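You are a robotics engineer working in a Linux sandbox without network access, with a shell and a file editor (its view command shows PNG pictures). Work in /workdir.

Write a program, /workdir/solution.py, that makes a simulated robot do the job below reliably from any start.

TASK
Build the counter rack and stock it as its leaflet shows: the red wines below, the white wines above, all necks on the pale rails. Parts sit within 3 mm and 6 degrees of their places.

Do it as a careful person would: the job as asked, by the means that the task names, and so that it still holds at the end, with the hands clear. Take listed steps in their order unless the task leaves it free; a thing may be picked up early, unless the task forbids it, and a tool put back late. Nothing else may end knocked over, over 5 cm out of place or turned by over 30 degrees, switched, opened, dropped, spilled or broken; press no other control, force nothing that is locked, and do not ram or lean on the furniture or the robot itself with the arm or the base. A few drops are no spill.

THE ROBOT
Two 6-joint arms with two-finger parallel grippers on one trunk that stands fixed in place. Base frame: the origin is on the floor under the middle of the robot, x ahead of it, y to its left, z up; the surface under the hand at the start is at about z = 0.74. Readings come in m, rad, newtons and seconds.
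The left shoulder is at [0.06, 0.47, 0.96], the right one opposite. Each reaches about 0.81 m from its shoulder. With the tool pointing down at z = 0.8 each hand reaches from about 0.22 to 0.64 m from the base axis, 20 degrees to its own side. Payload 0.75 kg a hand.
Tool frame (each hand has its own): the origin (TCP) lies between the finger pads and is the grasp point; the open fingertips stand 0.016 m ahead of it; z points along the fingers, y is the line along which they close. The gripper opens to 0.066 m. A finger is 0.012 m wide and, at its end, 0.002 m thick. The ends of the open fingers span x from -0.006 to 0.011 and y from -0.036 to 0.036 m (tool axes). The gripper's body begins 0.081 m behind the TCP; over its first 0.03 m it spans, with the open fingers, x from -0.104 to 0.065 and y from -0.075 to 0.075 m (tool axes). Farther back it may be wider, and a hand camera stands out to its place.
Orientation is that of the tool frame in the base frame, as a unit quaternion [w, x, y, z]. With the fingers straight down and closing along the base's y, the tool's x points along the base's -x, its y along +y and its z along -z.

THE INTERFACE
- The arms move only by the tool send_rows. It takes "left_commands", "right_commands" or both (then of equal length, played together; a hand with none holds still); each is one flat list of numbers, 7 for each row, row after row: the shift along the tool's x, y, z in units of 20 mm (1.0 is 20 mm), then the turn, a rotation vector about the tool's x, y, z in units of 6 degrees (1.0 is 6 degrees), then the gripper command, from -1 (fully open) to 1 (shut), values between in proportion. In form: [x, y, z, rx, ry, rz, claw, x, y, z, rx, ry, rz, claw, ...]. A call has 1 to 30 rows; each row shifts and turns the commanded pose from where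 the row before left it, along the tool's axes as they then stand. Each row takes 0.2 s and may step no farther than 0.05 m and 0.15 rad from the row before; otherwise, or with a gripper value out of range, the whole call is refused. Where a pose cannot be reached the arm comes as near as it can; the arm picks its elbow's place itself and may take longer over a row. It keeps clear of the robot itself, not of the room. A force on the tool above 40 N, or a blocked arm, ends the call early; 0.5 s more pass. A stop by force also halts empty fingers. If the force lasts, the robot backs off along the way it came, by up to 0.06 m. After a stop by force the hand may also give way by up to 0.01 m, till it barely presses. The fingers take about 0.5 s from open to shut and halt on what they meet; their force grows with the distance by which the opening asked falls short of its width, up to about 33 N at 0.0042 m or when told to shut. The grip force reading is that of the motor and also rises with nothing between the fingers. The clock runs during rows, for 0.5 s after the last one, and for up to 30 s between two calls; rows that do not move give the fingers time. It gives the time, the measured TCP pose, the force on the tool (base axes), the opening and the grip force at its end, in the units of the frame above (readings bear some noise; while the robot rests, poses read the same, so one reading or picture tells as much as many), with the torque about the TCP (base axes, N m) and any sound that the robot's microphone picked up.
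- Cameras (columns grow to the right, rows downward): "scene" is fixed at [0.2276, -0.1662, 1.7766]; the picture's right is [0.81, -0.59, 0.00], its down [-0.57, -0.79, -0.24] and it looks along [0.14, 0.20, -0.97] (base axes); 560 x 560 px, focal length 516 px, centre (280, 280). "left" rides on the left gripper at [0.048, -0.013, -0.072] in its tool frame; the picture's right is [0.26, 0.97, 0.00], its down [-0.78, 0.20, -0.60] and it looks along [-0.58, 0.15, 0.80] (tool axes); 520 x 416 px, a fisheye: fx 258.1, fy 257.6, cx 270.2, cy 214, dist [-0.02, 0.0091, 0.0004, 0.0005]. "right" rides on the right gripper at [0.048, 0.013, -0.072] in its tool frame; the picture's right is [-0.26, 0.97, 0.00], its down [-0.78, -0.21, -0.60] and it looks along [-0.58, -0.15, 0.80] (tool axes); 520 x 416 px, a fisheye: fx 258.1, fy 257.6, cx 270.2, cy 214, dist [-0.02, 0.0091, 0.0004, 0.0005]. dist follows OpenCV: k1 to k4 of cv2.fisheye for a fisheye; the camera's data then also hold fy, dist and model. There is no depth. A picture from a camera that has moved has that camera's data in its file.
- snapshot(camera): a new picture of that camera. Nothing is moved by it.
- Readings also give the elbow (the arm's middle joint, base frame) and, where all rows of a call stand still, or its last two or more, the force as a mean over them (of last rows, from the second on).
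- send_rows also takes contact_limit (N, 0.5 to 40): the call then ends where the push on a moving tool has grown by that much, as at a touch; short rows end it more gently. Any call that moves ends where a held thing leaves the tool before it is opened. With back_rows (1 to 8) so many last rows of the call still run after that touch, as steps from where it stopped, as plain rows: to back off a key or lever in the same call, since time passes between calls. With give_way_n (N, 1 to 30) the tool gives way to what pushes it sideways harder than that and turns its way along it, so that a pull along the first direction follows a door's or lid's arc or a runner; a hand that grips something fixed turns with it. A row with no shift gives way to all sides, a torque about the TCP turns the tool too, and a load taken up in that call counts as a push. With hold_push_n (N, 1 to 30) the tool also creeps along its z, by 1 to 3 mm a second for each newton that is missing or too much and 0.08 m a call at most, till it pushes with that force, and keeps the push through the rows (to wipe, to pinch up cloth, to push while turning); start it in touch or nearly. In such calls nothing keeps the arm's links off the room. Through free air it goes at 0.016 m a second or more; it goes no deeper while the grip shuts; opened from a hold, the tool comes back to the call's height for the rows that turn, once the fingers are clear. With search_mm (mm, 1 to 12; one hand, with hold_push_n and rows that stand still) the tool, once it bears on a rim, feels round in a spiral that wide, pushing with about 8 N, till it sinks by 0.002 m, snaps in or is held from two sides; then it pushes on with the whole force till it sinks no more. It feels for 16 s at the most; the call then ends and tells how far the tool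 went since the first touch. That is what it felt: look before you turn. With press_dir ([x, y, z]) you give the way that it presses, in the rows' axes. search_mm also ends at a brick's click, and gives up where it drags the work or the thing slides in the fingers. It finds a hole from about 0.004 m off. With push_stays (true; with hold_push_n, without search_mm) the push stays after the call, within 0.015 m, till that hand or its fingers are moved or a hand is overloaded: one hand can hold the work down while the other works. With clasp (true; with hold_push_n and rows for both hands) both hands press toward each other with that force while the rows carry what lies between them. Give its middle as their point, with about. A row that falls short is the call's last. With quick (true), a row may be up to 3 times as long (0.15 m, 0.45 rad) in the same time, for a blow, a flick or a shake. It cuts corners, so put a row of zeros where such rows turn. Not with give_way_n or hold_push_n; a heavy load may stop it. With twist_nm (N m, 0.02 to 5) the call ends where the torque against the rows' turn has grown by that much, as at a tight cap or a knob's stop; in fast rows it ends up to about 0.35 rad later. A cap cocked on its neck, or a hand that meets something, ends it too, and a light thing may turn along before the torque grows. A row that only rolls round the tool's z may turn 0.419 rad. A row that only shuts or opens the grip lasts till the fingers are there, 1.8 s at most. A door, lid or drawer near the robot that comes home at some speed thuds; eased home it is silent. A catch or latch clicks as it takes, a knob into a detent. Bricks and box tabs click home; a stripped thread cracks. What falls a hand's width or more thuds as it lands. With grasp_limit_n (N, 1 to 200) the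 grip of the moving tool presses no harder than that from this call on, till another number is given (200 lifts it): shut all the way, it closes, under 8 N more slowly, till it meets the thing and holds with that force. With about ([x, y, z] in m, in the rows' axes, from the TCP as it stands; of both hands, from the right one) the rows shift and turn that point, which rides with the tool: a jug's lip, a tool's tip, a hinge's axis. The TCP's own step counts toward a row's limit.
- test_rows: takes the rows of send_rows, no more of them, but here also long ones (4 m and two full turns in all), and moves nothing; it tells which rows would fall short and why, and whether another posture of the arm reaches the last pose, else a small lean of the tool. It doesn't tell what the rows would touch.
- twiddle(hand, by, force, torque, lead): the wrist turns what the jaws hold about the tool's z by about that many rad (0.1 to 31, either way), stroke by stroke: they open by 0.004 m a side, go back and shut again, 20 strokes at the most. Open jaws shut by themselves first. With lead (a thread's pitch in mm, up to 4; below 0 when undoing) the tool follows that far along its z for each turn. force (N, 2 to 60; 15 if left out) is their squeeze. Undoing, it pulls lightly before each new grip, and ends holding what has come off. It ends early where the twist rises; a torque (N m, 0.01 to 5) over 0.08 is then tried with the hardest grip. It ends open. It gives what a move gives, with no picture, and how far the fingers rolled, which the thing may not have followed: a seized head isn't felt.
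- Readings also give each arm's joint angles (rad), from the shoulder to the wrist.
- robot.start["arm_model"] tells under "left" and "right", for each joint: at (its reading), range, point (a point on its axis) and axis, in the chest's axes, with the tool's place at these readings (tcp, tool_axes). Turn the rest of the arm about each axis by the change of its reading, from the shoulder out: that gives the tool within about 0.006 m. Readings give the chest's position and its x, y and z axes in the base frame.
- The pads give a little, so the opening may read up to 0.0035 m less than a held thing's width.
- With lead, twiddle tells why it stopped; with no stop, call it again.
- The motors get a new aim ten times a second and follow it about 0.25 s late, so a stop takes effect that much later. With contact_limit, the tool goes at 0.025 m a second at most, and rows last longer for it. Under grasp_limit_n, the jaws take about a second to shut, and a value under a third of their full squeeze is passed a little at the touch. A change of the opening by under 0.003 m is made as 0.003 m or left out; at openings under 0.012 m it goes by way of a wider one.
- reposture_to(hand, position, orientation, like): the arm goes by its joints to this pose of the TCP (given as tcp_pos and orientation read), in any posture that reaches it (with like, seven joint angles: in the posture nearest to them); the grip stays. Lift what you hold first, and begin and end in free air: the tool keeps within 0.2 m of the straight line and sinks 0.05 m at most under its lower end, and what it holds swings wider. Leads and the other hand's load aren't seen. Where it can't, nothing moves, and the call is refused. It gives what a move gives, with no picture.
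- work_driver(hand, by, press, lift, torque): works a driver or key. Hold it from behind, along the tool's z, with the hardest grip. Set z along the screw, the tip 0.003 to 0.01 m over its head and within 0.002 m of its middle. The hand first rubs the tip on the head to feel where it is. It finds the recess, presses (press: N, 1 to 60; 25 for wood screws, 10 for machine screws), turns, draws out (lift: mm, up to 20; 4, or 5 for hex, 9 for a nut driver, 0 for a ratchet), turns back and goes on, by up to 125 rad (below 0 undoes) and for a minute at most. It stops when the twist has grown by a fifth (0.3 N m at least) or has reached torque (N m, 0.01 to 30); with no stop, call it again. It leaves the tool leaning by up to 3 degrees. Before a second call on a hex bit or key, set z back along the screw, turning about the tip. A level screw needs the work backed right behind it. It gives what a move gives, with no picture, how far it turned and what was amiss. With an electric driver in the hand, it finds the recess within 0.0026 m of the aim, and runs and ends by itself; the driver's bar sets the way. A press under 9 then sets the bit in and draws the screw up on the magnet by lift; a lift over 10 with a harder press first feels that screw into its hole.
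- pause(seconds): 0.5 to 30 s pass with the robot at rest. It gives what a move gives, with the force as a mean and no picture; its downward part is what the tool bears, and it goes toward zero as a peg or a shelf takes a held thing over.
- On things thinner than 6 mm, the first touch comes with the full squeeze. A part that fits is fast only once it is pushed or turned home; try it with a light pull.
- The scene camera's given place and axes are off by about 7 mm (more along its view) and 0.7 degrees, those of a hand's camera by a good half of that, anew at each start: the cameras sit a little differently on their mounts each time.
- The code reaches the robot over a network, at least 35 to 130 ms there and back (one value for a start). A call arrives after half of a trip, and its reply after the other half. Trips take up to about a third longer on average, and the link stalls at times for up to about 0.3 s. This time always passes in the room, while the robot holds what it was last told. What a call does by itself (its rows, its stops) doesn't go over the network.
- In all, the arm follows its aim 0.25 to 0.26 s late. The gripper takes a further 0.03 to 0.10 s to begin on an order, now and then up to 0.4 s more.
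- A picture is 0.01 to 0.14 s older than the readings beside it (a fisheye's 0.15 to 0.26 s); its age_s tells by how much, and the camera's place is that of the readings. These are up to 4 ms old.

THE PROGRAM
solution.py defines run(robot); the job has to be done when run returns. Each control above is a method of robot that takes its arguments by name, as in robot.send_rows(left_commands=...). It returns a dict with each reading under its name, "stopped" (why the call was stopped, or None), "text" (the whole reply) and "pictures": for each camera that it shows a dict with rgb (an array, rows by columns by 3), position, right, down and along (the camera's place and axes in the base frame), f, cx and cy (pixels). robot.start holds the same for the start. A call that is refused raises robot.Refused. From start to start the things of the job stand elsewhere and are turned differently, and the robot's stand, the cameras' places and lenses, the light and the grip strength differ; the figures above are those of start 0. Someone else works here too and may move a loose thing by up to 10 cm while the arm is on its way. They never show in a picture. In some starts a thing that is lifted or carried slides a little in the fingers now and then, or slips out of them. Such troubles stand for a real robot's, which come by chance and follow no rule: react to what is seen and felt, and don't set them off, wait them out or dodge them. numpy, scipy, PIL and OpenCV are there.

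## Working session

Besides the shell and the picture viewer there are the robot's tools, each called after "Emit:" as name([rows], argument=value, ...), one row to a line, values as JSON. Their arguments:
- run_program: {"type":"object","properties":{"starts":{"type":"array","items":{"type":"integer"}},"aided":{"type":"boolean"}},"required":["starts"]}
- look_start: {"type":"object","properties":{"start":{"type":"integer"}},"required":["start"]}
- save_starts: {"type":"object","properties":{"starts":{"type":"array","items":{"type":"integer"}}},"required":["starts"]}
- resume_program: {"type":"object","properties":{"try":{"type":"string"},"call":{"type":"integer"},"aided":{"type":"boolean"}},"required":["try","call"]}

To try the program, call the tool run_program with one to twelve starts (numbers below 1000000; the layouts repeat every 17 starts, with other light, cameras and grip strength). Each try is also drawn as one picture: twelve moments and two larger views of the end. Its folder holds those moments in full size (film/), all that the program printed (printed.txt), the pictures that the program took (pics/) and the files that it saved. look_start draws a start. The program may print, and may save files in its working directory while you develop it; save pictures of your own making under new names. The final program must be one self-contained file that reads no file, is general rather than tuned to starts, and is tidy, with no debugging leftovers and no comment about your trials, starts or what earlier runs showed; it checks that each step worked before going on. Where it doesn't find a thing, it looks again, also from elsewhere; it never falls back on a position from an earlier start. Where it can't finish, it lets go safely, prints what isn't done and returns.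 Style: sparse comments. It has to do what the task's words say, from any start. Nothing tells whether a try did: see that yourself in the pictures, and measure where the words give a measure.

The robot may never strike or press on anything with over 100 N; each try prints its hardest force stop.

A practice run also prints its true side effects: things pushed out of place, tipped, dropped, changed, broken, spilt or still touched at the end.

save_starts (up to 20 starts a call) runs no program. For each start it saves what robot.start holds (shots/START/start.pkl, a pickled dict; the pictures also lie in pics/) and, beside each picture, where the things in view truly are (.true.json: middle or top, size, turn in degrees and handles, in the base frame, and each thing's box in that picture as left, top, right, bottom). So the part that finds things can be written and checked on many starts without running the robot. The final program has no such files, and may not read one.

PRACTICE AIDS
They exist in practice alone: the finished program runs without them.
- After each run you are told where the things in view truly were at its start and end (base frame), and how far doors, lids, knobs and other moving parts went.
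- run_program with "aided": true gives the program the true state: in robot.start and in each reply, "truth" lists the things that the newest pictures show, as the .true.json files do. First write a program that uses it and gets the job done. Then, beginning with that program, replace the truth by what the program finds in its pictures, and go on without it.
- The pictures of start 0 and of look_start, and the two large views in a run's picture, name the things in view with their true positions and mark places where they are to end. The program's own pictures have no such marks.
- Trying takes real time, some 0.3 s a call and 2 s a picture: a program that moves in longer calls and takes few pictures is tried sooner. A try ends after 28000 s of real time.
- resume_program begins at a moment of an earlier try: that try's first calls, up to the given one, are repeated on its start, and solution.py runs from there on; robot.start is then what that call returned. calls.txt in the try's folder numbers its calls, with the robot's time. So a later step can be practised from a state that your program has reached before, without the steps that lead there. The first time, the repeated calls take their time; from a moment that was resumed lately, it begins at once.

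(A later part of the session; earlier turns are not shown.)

```bash
cd /workdir && ls dev dev/src runs && cat dev/build.sh && wc -l dev/src/*
```

```text
dev:
__pycache__
ba.py
bafinger.py
build.sh
cam.py
k0.py
lib0.py
plot.py
sheet.py
sol.py
src
t1.py
t10.py
t11.py
t12.py
t13.py
t14.py
t2.py
t3.py
t4.py
t5.py
t6.py
t7.py
t8.py
t9.py
util.py

dev/src:
10_geom.py
20_shapes.py
30_vision.py
40_arm.py
45_search.py
50_cell.py
90_run.py

runs:
002_start0
003_start0
004_start0
004_start12
005_start1
005_start5
006_start0
006_start8
007_start17
007_start18
007_start19
007_start20
007_start21
007_start22
007_start23
007_start24
007_start25
008_start26
008_start27
008_start28
008_start29
008_start30
008_start31
008_start32
008_start33
#!/bin/bash
cd /workdir; cat dev/src/*.py > dev/sol.py
  116 dev/src/10_geom.py
  271 dev/src/20_shapes.py
  259 dev/src/30_vision.py
  277 dev/src/40_arm.py
  145 dev/src/45_search.py
   54 dev/src/50_cell.py
   42 dev/src/90_run.py
 1164 total
```

```bash
cd /workdir && cat dev/src/0* dev/src/10_geom.py dev/src/20_shapes.py
```

```text
"""Builds the counter rack and stocks it: red wines, posts, upper rails, white wines."""
import itertools

import cv2
import numpy as np
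from scipy.spatial.transform import Rotation

MM = 0.001
DEG = np.pi / 180
EX, EY, EZ = np.eye(3)


# ---------------------------------------------------------------- geometry

def rx(a):
    c, s = np.cos(a), np.sin(a)
    return np.array([[1, 0, 0], [0, c, -s], [0, s, c]])


def ry(a):
    c, s = np.cos(a), np.sin(a)
    return np.array([[c, 0, s], [0, 1, 0], [-s, 0, c]])


def rz(a):
    c, s = np.cos(a), np.sin(a)
    return np.array([[c, -s, 0], [s, c, 0], [0, 0, 1]])


def rot(vector):
    return cv2.Rodrigues(np.array(vector, float))[0]


def rotvec(R):
    return Rotation.from_matrix(R).as_rotvec()


def norm(v):
    return np.linalg.norm(v, axis=-1)


def unit(v):
    return v / (norm(v)[..., None] + 1e-12)


def angle(a, b):
    return np.arccos(np.clip(unit(a) @ unit(b), -1, 1))


def swing(a, b):
    """The least turn that takes direction a to direction b."""
    return rot(unit(np.cross(a, b)) * angle(a, b))


def frame(p=(0, 0, 0), R=np.eye(3)):
    T = np.eye(4)
    T[:3, :3], T[:3, 3] = R, p
    return T


def frames(places, turns):
    """Every turn at every place."""
    T = np.tile(np.eye(4), (len(turns), len(places), 1, 1))
    T[..., :3, 3], T[..., :3, :3] = places, np.array(turns)[:, None]
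    return T.reshape(-1, 4, 4)


def grid(*axes):
    return np.stack(np.meshgrid(*axes), -1).reshape(-1, len(axes))


def inv(T):
    return frame(-T[:3, :3].T @ T[:3, 3], T[:3, :3].T)


def apply(T, P):
    """Points of the frame T (or of each of several frames) in the room."""
    return np.asarray(P, float) @ T[..., :3, :3].swapaxes(-1, -2) + (T[:3, 3] if T.ndim == 2 else T[..., None, :3, 3])


def local(T, P):
    return (np.asarray(P, float) - T[:3, 3]) @ T[:3, :3]


def shifted(T, step):
    return frame(T[:3, 3] + step, T[:3, :3])


def twisted(T, d, pivot=None):
    """T shifted by d[:3] and turned by d[3:] about the pivot (its own origin if none)."""
    pivot = T[:3, 3] if pivot is None else pivot
    R = rot(d[3:])
    return frame(pivot + R @ (T[:3, 3] - pivot) + d[:3], R @ T[:3, :3])


def twist(A, B):
    """The shift and turn that take frame A to frame B."""
    return np.r_[B[:3, 3] - A[:3, 3], rotvec(B[:3, :3] @ A[:3, :3].T)]


def between(A, B, share):
    return twisted(A, twist(A, B) * share)


def spread(shift_mm, turn_deg, R=np.eye(3)):
    """Square root of a pose covariance, given along the axes R."""
    S = np.zeros((6, 6))
    S[:3, :3] = R * (np.ones(3) * shift_mm * MM)
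    S[3:, 3:] = R * (np.ones(3) * turn_deg * DEG)
    return S


def root(C):
    values, vectors = np.linalg.eigh(C)
    return vectors * np.sqrt(np.maximum(values, 0))


# ---------------------------------------------------------------- the parts

RAIL_HALF = np.array([11, 104, 14]) * MM
RAIL_X = 57.5 * MM
HOLE_Y, HOLE_R = 89 * MM, 5.65 * MM
NOTCH_Y = 36 * MM
PALE_NOTCH, DARK_NOTCH = (14.7 * MM, 19.7 * MM), (26.6 * MM, 20 * MM)  # radius, height of the centre
PLATE_HALF = np.array([75, 103.4, 6]) * MM
POST_R, POST_HALF = 8.9 * MM, 22.5 * MM
PIN_R, PIN_END = 4.95 * MM, 35.5 * MM
BOTTLE_R, BOTTLE_HALF, CAP_R, CAP_Z = 25.6 * MM, 93.6 * MM, 13.6 * MM, 51.9 * MM
SHOULDER_Z, NECK_Z, NECK_R = 13 * MM, 44.4 * MM, 13 * MM
BOARD_HALF = np.array([164.5, 384.8, 4.7]) * MM
BLOCK_HALF = np.array([12.8, 12.8, 5.9]) * MM
LEAFLET_HALF, LEAFLET_LEAN = np.array([153, 210, 1]) * MM, 60 * DEG
TABLE_Z, BOARD_Z, BASE_X = 0.74, 0.75, -40 * MM
RAILS, BOTTLES = ("pale", "dark"), ("red", "white")
BLOCK_X, BLOCK_Y = (-90 * MM, -10 * MM), 160 * MM


def box_distance(P, half):
    q = np.abs(P) - half
    return norm(np.maximum(q, 0)) + np.minimum(q.max(-1), 0)


def rod_distance(P, radius, half):
    a, b = np.hypot(P[..., 0], P[..., 1]) - radius, np.abs(P[..., 2]) - half
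    return np.hypot(np.maximum(a, 0), np.maximum(b, 0)) + np.minimum(np.maximum(a, b), 0)


def polyline(corners, step=3 * MM, dark=None):
    """Edge samples as rows of: point, step along the edge, direction to the darker side."""
    rows = []
    corners = np.asarray(corners, float)
    for a, b in zip(corners, corners[1:]):
        n = max(1, round(norm(b - a) / step + 0.017))
        P = a + (np.arange(n)[:, None] + 0.5) / n * (b - a)
        rows.append(np.c_[P, np.tile((b - a) / n, (n, 1)), np.tile(np.zeros(3) if dark is None else dark, (n, 1))])
    return np.vstack(rows)


def ring(centre, radius, n=24, hole=False):
    a = (np.arange(n) + 0.5) * 2 * np.pi / n
    out = np.c_[np.cos(a), np.sin(a), 0 * a]
    return np.c_[centre + radius * out, np.cross(EZ, out) * 2 * np.pi * radius / n, -out * hole]


def rectangle(half, z, step=3 * MM):
    return polyline([(x * half[0], y * half[1], z) for x, y in ((1, 1), (1, -1), (-1, -1), (-1, 1), (1, 1))], step)


def moved(edges, step):
    return edges + np.r_[step, np.zeros(6)]


class Shape:
    half = None
    lines = np.zeros((0, 9))

    def distance(self, P):
        return box_distance(P, self.half)

    def edges(self, eye):
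        return self.lines


class Box(Shape):
    def __init__(self, half, step=3 * MM, hole=False):
        self.half = np.asarray(half, float)
        self.lines = np.vstack([rectangle(half, half[2], step), rectangle(half, -half[2], step)]
                               + [ring(half[2] * EZ, HOLE_R, hole=True)] * hole)


class Rail(Shape):
    """Long along y, notches up."""

    def __init__(self, notch):
        self.half, self.notch = RAIL_HALF, notch
        (w, l, h), (r, zc) = RAIL_HALF, notch
        a = np.linspace(-1, 1, 13) * np.arccos((zc - h) / r)
        arcs = [(y + r * np.sin(t), zc - r * np.cos(t)) for y in (-NOTCH_Y, NOTCH_Y) for t in a]
        outline = [(-l, -h), (-l, h)] + arcs + [(l, h), (l, -h), (-l, -h)]
        across = [(y, z) for y, z in outline[:-1] if abs(z) > h - 1e-6]
        self.lines = np.vstack([polyline([(x, y, z) for y, z in outline]) for x in (-w, w)]
                               + [polyline([(-w, y, z), (w, y, z)]) for y, z in across]
                               + [ring((0, y, z), HOLE_R, hole=True) for y in (-HOLE_Y, HOLE_Y) for z in (-h, h)])

    def distance(self, P):
        notch = self.notch[0] - np.hypot(np.abs(P[..., 1]) - NOTCH_Y, P[..., 2] - self.notch[1])
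        return np.maximum(box_distance(P, self.half), notch)


class Turned(Shape):
    """A body of revolution about z, given by stretches of (z, radius)."""

    def __init__(self, stretches, rings):
        self.side = np.vstack([polyline([(r, 0, z) for z, r in s], 2.5 * MM) for s in stretches])
        self.lines = np.vstack([ring(z * EZ, r, n) for z, r, n in rings])

    def edges(self, eye):
        r, z, dr, dz = self.side[:, [0, 2, 3, 5]].T
        cos = (r - dr / dz * (z - eye[2])) / (np.hypot(eye[0], eye[1]) + 1e-9)
        rows = [self.lines]
        for sign in (1, -1):
            a = np.arctan2(eye[1], eye[0]) + sign * np.arccos(np.clip(cos, -1, 1))
            c, s = np.cos(a), np.sin(a)
            step = np.c_[dr * c, dr * s, dz] * np.where(np.abs(cos) < 1, 1, 1e-3)[:, None]
            rows.append(np.c_[r * c, r * s, z, step, np.zeros((len(r), 3))])
        return np.vstack(rows)


class Post(Turned):
    def __init__(self):
        self.half = np.array([POST_R, POST_R, PIN_END])
        chamfer = 1 * MM
        super().__init__([[(-POST_HALF, POST_R), (POST_HALF, POST_R)]]
                         + [[(s * POST_HALF, PIN_R), (s * (PIN_END - chamfer), PIN_R)] for s in (-1, 1)],
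                         [(s * POST_HALF, POST_R, 28) for s in (-1, 1)]
                         + [(s * PIN_END, PIN_R - chamfer, 16) for s in (-1, 1)])

    def distance(self, P):
        return np.minimum(rod_distance(P, POST_R, POST_HALF), rod_distance(P, PIN_R, PIN_END))


class Bottle(Turned):
    """Neck toward +z."""

    def __init__(self):
        self.half = np.array([BOTTLE_R, BOTTLE_R, BOTTLE_HALF])
        t = np.linspace(0, 1, 9)
        heel = 3 * MM
        glass = ([(heel - BOTTLE_HALF, BOTTLE_R)]
                 + list(zip(SHOULDER_Z + t * (NECK_Z - SHOULDER_Z), BOTTLE_R + (NECK_R - BOTTLE_R) * t * t * (3 - 2 * t)))
                 + [(CAP_Z, NECK_R)])
        self.profile = np.array(glass).T
        super().__init__([glass, [(CAP_Z, CAP_R), (BOTTLE_HALF - 1 * MM, CAP_R)]],
                         [(CAP_Z, CAP_R, 36), (BOTTLE_HALF, CAP_R - 0.8 * MM, 36), (-BOTTLE_HALF, BOTTLE_R - 2.5 * MM, 48)])

    def distance(self, P):
        return rod_distance(P, np.interp(P[..., 2], *self.profile), BOTTLE_HALF)


class Group(Shape):
    def __init__(self, members):
        self.members = [(shape, np.array(at, float)) for shape, at in members]
        self.half = np.max([np.abs(at) + shape.half for shape, at in self.members], 0)
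        self.lines = np.vstack([moved(shape.lines, at) for shape, at in self.members])

    def distance(self, P):
        return np.min([shape.distance(P - at) for shape, at in self.members], 0)


class Board(Group):
    """Origin in the middle of its top."""

    def __init__(self):
        block = Box(BLOCK_HALF, hole=True)
        super().__init__([(Box(BOARD_HALF, 6 * MM), -BOARD_HALF[2] * EZ)]
                         + [(block, (x, y, BLOCK_HALF[2])) for x in BLOCK_X for y in (-BLOCK_Y, BLOCK_Y)])


class Base(Group):
    """Origin in the middle of its underside, the dark rail toward +x."""

    def __init__(self):
        z = 2 * PLATE_HALF[2] + RAIL_HALF[2]
        super().__init__([(Box(PLATE_HALF), PLATE_HALF[2] * EZ),
                          (Rail(PALE_NOTCH), (-RAIL_X, 0, z)), (Rail(DARK_NOTCH), (RAIL_X, 0, z))])
        self.lines = self.lines[self.distance(self.lines[:, :3] + 0.5 * MM * EZ) > -0.3 * MM]


SHAPES = {"board": Board(), "base": Base(), "post": Post(), "pale": Rail(PALE_NOTCH), "dark": Rail(DARK_NOTCH),
          "red": Bottle(), "white": Bottle(), "leaflet": Box(LEAFLET_HALF, 8 * MM)}


class Thing:
    def __init__(self, kind, T, shape=None):
        self.kind, self.T = kind, T
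        self.shape = shape or SHAPES[kind]

    @property
    def p(self):
        return self.T[:3, 3]

    def distance(self, P):
        return self.shape.distance(local(self.T, P))

    def spine(self, share):
        """Points along that share of its length."""
        half = self.shape.half
        return apply(self.T, np.outer(np.linspace(-share, share, 9), half * (half == half.max())))

    def edges(self, eye):
        rows = self.shape.edges(local(self.T, eye))
        return moved((rows.reshape(-1, 3, 3) @ self.T[:3, :3].T).reshape(-1, 9), self.p)

    def hides(self, P, eye):
        """Which of the points it hides from the eye."""
        A = local(self.T, P)
        D = local(self.T, eye) - A
        length = norm(D)
        D = D / length[:, None] + 1e-9
        a, b = (-self.shape.half - A) / D, (self.shape.half - A) / D
        enter = np.maximum(np.minimum(a, b).max(1), 0)
        leave = np.minimum(np.maximum(a, b).min(1), length)
        hidden = leave > enter + 0.3 * MM
        if hidden.any():
            share = np.array([0.01, 0.04, 0.1, 0.18, 0.28, 0.39, 0.5, 0.61, 0.72, 0.83, 0.94])
            t = enter[hidden, None] + (leave - enter)[hidden, None] * share
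            hidden[hidden] = self.shape.distance(A[hidden, None] + t[..., None] * D[hidden, None]).min(1) < -0.15 * MM
        return hidden


# ---------------------------------------------------------------- the hand

TIP_Z, PAD_X = 15.75 * MM, 3.5 * MM
FULL_WIDTH = 66 * MM
# Cuts through a finger: z, x from and to, y from and to (counted from the pad's end).
FINGER = np.array([[-78, -22, 22, 7, 28], [-52, -26, 26, 6.8, 27], [-38, -20.4, 27, 5.5, 25], [-29, -17, 18, 4.6, 22],
                   [-12, -10.9, 14.4, 2.8, 14.5], [15.75, -0.75, 8.8, 0.1, 2.3]]).T * MM


def box_points(low, high, step):
    P = grid(*[np.linspace(a, b, int(np.ceil((b - a) / step)) + 1) for a, b in zip(low, high)])
    return P[(np.isclose(P, low) | np.isclose(P, high)).any(1)]


class FingerOutline(Shape):
    """The edges of the dark fingers that the hand's camera sees, in the tool's frame."""

    def __init__(self, width):
        self.half = np.zeros(3)
        lines = (([(8.95, 2.65, 15), (14.38, 14.51, -12)], -EX), ([(-1.01, 0.1, 15), (-21.02, 5.68, -40)], EX),
                 ([(7.95, 0.12, 15.75), (0, 0.12, 15.75)], -EZ))
        self.lines = np.vstack([polyline((np.array(ends) * MM + width / 2 * EY) * (1, side, 1), 1.5 * MM, dark)
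                                for ends, dark in lines for side in (1, -1)])


class Fingers(Shape):
    """Both fingers, a little swollen, as they block the view."""

    def __init__(self, width):
        self.width = width
        self.half = np.array([29 * MM, width / 2 + 30 * MM, 80 * MM])

    def distance(self, P):
        x, y, z = P[..., 0], np.abs(P[..., 1]) - self.width / 2, P[..., 2]
        x0, x1, y0, y1 = (np.interp(z, FINGER[0], row) for row in FINGER[1:])
        return np.max([x0 - x, x - x1, y0 - y, y - y1, z - TIP_Z], 0) - 1.1 * MM


def finger_points():
    cuts = []
    for z in TIP_Z - np.array([0, 4, 9, 15, 22, 30, 38, 46, 54, 62, 71, 81, 91]) * MM:
        x0, x1, y0, y1 = (np.interp(z, FINGER[0], row) for row in FINGER[1:])
        P = np.array(list(itertools.product(np.linspace(x0, x1, 5), np.linspace(y0, y1, 3), [z])))
        cuts.append(np.delete(P, [4, 7, 10], 0))
    return np.vstack(cuts)


FINGER_POINTS = finger_points()
BODY_POINTS = np.vstack([box_points(np.array(low) * MM, np.array(high) * MM, step * MM) for low, high, step in (
    ((-22, -76, -110), (22, 76, -76), 13), ((-32, -30, -135), (36, 30, -79), 17), ((36, -26, -95), (67, 26, -67), 11),
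    ((-112, -26, -140), (-50, 26, -92), 16), ((-36, -36, -235), (36, 36, -135), 24))])


def hand_points(width):
    finger = FINGER_POINTS + width / 2 * EY
    return np.vstack([finger, finger * (1, -1, 1), BODY_POINTS])
cat: 'dev/src/0*': No such file or directory
```

```bash
cd /workdir && cat dev/src/30_vision.py
```

```text
# ---------------------------------------------------------------- pictures

class View:
    """A picture with its camera; T is the camera's frame (x right, y down, z along)."""

    def __init__(self, picture):
        self.rgb = np.asarray(picture["rgb"])
        u, _, v = np.linalg.svd(np.array([picture["right"], picture["down"], picture["along"]], float).T)
        self.T = frame(picture["position"], u @ v)
        self.f = np.array([picture["f"], picture.get("fy", picture["f"])], float)
        self.c = np.array([picture["cx"], picture["cy"]], float)
        self.k = np.array(picture["dist"], float) if picture.get("model") == "fisheye" else None
        self.smooth = cv2.GaussianBlur(self.rgb.astype(np.float32), (0, 0), 0.7)
        self.usable = np.zeros(self.rgb.shape[:2], np.uint8)
        self.usable[3:-3, 3:-3] = 1
        if self.k is not None:
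            v, u = np.indices(self.usable.shape)
            self.usable[(np.hypot(u - self.c[0], v - self.c[1]) > 1.03 * self.f[0]) | (v > 0.9 * len(v))] = 0
        self.open = self.usable.copy()
        self.ridges, self.maps = None, {}

    @property
    def eye(self):
        return self.T[:3, 3]

    def bend(self, t):
        k, t2 = self.k, t * t
        return 1 + t2 * (k[0] + t2 * (k[1] + t2 * (k[2] + t2 * k[3])))

    def project(self, P):
        Q = local(self.T, P)
        if self.k is None:
            return Q[..., :2] / np.maximum(Q[..., 2:], 1e-4) * self.f + self.c
        r = np.hypot(Q[..., 0], Q[..., 1]) + 1e-12
        t = np.arctan2(r, Q[..., 2])
        return Q[..., :2] * (t * self.bend(t) / r)[..., None] * self.f + self.c

    def at(self, image, uv):
        """Nearest pixels of the image; its border stands for all that lies outside."""
        u = np.clip(np.rint(uv[..., 0]), 0, image.shape[1] - 1).astype(np.intp)
        v = np.clip(np.rint(uv[..., 1]), 0, image.shape[0] - 1).astype(np.intp)
        return image[v, u]

    def cover(self, mask, P, margin):
        """Clears the mask where the convex hull of the points shows."""
        P = P[local(self.T, P)[:, 2] > 5 * MM]
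        if len(P) > 2:
            hull = cv2.convexHull(np.clip(np.rint(self.project(P)), -3000, 3000).astype(np.int32))
            cv2.fillConvexPoly(mask, hull, 0)
            cv2.polylines(mask, [hull], True, 0, 2 * margin + 1)

    def visible(self, P, blockers):
        seen = self.at(self.usable, self.project(P)) > 0
        for thing in blockers:
            if seen.any():
                seen[seen] = ~thing.hides(P[seen], self.eye)
        return seen

    def slope(self, P):
        """Pixels per metre: the picture's two axes by the room's three."""
        uv = self.project(P)
        return uv, np.stack([self.project(P + 1e-5 * e) - uv for e in np.eye(3)], -1) / 1e-5

    def strength(self, uv, normal, sign, reach):
        """Edge strength on short lines across the expected edges."""
        offsets = np.arange(-reach - 2, reach + 3)
        grid = (uv[:, None] + offsets[:, None] * normal[:, None]).astype(np.float32)
        line = cv2.remap(self.smooth, grid[..., 0], grid[..., 1], cv2.INTER_LINEAR, borderMode=cv2.BORDER_REPLICATE)
        change = (line[:, 2:] - line[:, :-2]) / 2
        size = norm(change) * (change.sum(-1) * sign[:, None] <= 0)
        return size, (line[:, 2:] + line[:, :-2]).mean(-1) / 2


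class Outline:
    """The edges of a thing as the view should show them."""

    def __init__(self, view, thing, seen):
        rows = thing.edges(view.eye)[seen]
        self.P = rows[:, :3]
        self.uv, self.slope = view.slope(self.P)
        along = np.einsum("nij,nj->ni", self.slope, rows[:, 3:6])
        self.weight = np.minimum(norm(along) / 3, 1)
        self.normal = unit(np.c_[along[:, 1], -along[:, 0]])
        self.pull = np.einsum("ni,nij->nj", self.normal, self.slope)
        self.sign = np.sign((self.pull * rows[:, 6:]).sum(1))

    def jacobian(self, pivot):
        return np.c_[self.pull, np.cross(self.P - pivot, self.pull)]

    def peaks(self, view, reach):
        """Offsets of the edges found across each sample, and how clear each is."""
        size, level = view.strength(self.uv, self.normal, self.sign, reach)
        left, mid, right = size[:, :-2], size[:, 1:-1], size[:, 2:]
        offset = np.arange(-reach, reach + 1) + 0.5 * (left - right) / np.minimum(left - 2 * mid + right, -1e-6)
        contrast = mid / (0.035 * level[:, 1:-1] + 3.5)
        clear = np.where((mid >= left) & (mid > right), contrast ** 2 / (1 + contrast ** 2), 0) ** 2
        return np.where(clear > 0, offset, 0), clear


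def fit(views, fixed, loose=(), held=(), blockers=(), camera=None, pivot=None, reaches=(6, 3, 2)):
    """Moves the first view's camera and the loose and held things till their edges match the pictures.

    camera is the spread of that camera's pose about the pivot; loose and held are pairs of thing and
    spread, and held things ride with the camera. Gives each thing's share of matched edges with the
    number of its edges in sight, and the covariance of each moved pose.
    """
    pairs = list(loose) + list(held)
    things = list(fixed) + [thing for thing, _ in pairs]
    riding = [thing for thing, _ in held]
    spreads = [np.zeros((6, 6)) if camera is None else camera] + [S for _, S in pairs]
    pivot = views[0].eye if pivot is None else pivot
    first = [views[0].T] + [thing.T for thing, _ in pairs]
    x = np.zeros(6 * len(spreads))
    seen = {}
    for reach in reaches:
        blocks = []
        for view in views:
            if reach > 2 or view not in seen:
                points = [thing.edges(view.eye)[:, :3] for thing in things]
                seen[view] = np.split(view.visible(np.vstack(points), things + list(blockers)),
                                      np.cumsum([len(P) for P in points])[:-1])
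            for i, thing in enumerate(things):
                if seen[view][i].any():
                    outline = Outline(view, thing, seen[view][i])
                    J = np.zeros((len(outline.P), len(x)))
                    if view is views[0] and thing not in riding:
                        J[:, :6] = -outline.jacobian(pivot) @ spreads[0]
                    k = i - len(fixed) + 1
                    if k > 0:
                        J[:, 6 * k:6 * k + 6] = outline.jacobian(thing.p) @ spreads[k]
                    blocks.append((J, *outline.peaks(view, reach), outline.weight, np.full(len(J), i)))
        if not blocks:
            return {thing: (0.0, 0.0) for thing in things}, [S @ S.T for S in spreads]
        J, offset, clear, weight, owner = (np.concatenate(part) for part in zip(*blocks))
        step = np.zeros(len(x))
        for width in np.geomspace(max(0.6 * reach, 0.7), max(0.22 * reach, 0.55), 6):
            odds = clear * np.exp(-0.5 * ((offset - (J @ step)[:, None]) / width) ** 2)
            total = odds.sum(1)
            aim = (odds * offset).sum(1) / (total + 1e-12)
            W = weight * total / (total + 0.12) * np.minimum(clear.max(1) + 0.1, 1) / max(1.2, width) ** 2
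            H = (J * W[:, None]).T @ J + np.eye(len(x))
            step = np.linalg.solve(H, (J * W[:, None]).T @ aim - x)
        x += step
        moves = [S @ x[6 * k:6 * k + 6] for k, S in enumerate(spreads)]
        views[0].T = twisted(first[0], moves[0], pivot)
        for (thing, _), T, move in zip(pairs, first[1:], moves[1:]):
            thing.T = twisted(T, move)
            if thing in riding:
                thing.T = twisted(thing.T, moves[0], pivot)
    match = (clear * np.exp(-0.5 * (offset - (J @ step)[:, None]) ** 2)).max(1) * weight
    counts = np.bincount(owner, weight, len(things))
    shares = np.bincount(owner, match, len(things)) / (counts + 1)
    C = np.linalg.inv(H)
    return (dict(zip(things, zip(shares, counts))),
            [S @ C[6 * k:6 * k + 6, 6 * k:6 * k + 6] @ S.T for k, S in enumerate(spreads)])


def edge_maps(view, blur):
    """For each of eight directions: how near a clear edge across that direction is."""
    if view.ridges is None:
        gx, gy = (cv2.Sobel(view.smooth, cv2.CV_32F, *d, scale=1 / 8) for d in ((1, 0), (0, 1)))
        xx, yy, xy = (gx * gx).sum(-1), (gy * gy).sum(-1), (gx * gy).sum(-1)
        contrast = (xx + yy) / (0.035 * view.smooth.mean(-1) + 3.5) ** 2
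        way = 0.5 * np.arctan2(2 * xy, xx - yy)
        size = np.sqrt(xx + yy)
        v, u = np.indices(size.shape, np.float32)
        crest = np.ones(size.shape, bool)
        for s in (1, -1):
            crest &= size >= cv2.remap(size, u + s * np.cos(way), v + s * np.sin(way), cv2.INTER_LINEAR)
        clear = crest * (contrast / (1 + contrast)) ** 2 * view.usable
        view.ridges = [(clear * np.maximum(np.cos(2 * (way - k * np.pi / 8)), 0) ** 3).astype(np.float32) for k in range(8)]
    if blur not in view.maps:
        view.maps[blur] = np.stack([np.minimum(cv2.GaussianBlur(r, (0, 0), blur) * 2.5 * blur, 1) for r in view.ridges])
    return view.maps[blur]


def evidence(view, uv, normal, blur):
    maps = edge_maps(view, blur)
    way = np.rint(np.arctan2(normal[..., 1], normal[..., 0]) * 8 / np.pi).astype(np.intp) % 8
    u = np.clip(np.rint(uv[..., 0]), 0, maps.shape[2] - 1).astype(np.intp)
    v = np.clip(np.rint(uv[..., 1]), 0, maps.shape[1] - 1).astype(np.intp)
    return maps[way, v, u]


def template_scores(views, shape, rows, poses, blur):
    """Mean edge evidence for an outline in each of many poses. A round shape turns its x to the eye."""
    scores = []
    rows = rows.astype(np.float32)
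    for T in np.array_split(poses.astype(np.float32), len(poses) * len(rows) // 100000 + 1):
        found, expected = 0, 4
        for view in views:
            if isinstance(shape, Turned):
                T[:, :3, 1] = unit(np.cross(T[:, :3, 2], view.eye - T[:, :3, 3]))
                T[:, :3, 0] = np.cross(T[:, :3, 1], T[:, :3, 2])
            uv = view.project(apply(T, rows[:, :3]))
            along = view.project(apply(T, rows[:, :3] + rows[:, 3:6])) - uv
            weight = np.minimum(norm(along) / 3, 1) * view.at(view.open, uv)
            found = found + (weight * evidence(view, uv, along[..., ::-1] * (1, -1), blur)).sum(1)
            expected = expected + weight.sum(1)
        scores.append(found / expected)
    return np.concatenate(scores)


def hunt(views, things, blockers, S, pivot, seed=0, samples=260):
    """The shift and turn of the things together, within the spread S, that best meets the pictures' edges."""
    outlines = [Outline(view, thing, view.visible(thing.edges(view.eye)[:, :3], list(things) + list(blockers)))
                for view in views for thing in things]
    P, uv, slope, normal, weight, sign = (np.concatenate([getattr(o, name) for o in outlines])
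                                          for name in ("P", "uv", "slope", "normal", "weight", "sign"))
    if weight.sum() < 5:
        return np.zeros(6)
    rng = np.random.default_rng(seed)
    odds = weight * (1 + 2 * np.abs(sign))
    some = rng.choice(len(P), samples, p=odds / odds.sum())
    source = np.repeat(np.arange(len(outlines)) // len(things), [len(o.P) for o in outlines])[some]
    J = (np.concatenate([slope, np.cross((P - pivot)[:, None], slope)], 2)[some] @ S).astype(np.float32)
    mean, width = np.zeros(6), np.eye(6)
    for count, keep in ((2500, 50), (1000, 35), (700, 30), (500, 25), (300, 20)):
        x = mean + rng.normal(size=(count, 6)) @ width.T
        scatter = np.sqrt(((J @ width) ** 2).sum((1, 2)).mean() / 2)
        blur = min((1.2, 2.0, 3.2, 5.0), key=lambda b: abs(b - 0.45 * scatter))
        places = uv[some] + (x.astype(np.float32) @ J.reshape(-1, 6).T).reshape(count, -1, 2)
        score = sum(evidence(views[i], places[:, source == i], normal[some][source == i], blur).sum(1) for i in set(source))
        best = x[np.argsort(0.002 * (x * x).sum(1) - score / samples)[:keep]]
        share = np.linspace(1, 0.1, keep) ** 2
        mean = np.average(best, 0, share)
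        width = root(np.cov(best.T, aweights=share) + 0.05 * width @ width.T)
    return S @ best[:5].mean(0)


def find_sheet(views, tone, half, poses, limits):
    """The pose in which a rectangle is most clearly higher in tone than what surrounds it."""
    rows = rectangle(half, 0, 50 * MM)
    inward = 10 * MM * unit(np.cross(rows[:, 3:6], EZ))
    score = 0
    for view in views:
        image = np.where(view.usable, cv2.GaussianBlur(tone(*np.log(view.smooth + 10).transpose(2, 0, 1)), (0, 0), 3), np.nan)
        inside, outside = (view.at(image, view.project(apply(poses, rows[:, :3] + step))) for step in (inward, -inward))
        score = score + np.nansum(np.clip(inside - outside, *limits), 1)
    return poses[score.argmax()]


def find_mount(views, nominal, width):
    """The hand camera's true place on the tool, from the outline of the dark fingers."""
    fingers = Thing("fingers", np.eye(4), FingerOutline(width))
    shifts = grid(*[np.arange(-n, n + 1) * 1.2 * MM for n in (11, 8, 13)])
    score = 0
    for view in views:
        view.T = nominal
        outline = Outline(view, fingers, slice(0, None, 2))
        grey = np.log(cv2.GaussianBlur(view.smooth.mean(-1), (0, 0), 1.5) + 15)
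        uv, inward = view.project(outline.P - shifts[:, None]), 3.5 * outline.normal * outline.sign[:, None]
        score = score + np.clip(view.at(grey, uv - inward) - view.at(grey, uv + inward), -0.3, 0.6).mean(1)
    for view in views:
        view.T = shifted(nominal, shifts[score.argmax()])
    coarse = views[0].T
    fit(views, [], loose=[(fingers, spread(3, 0.25))], reaches=(4, 3, 2))
    return inv(fingers.T) @ coarse
```

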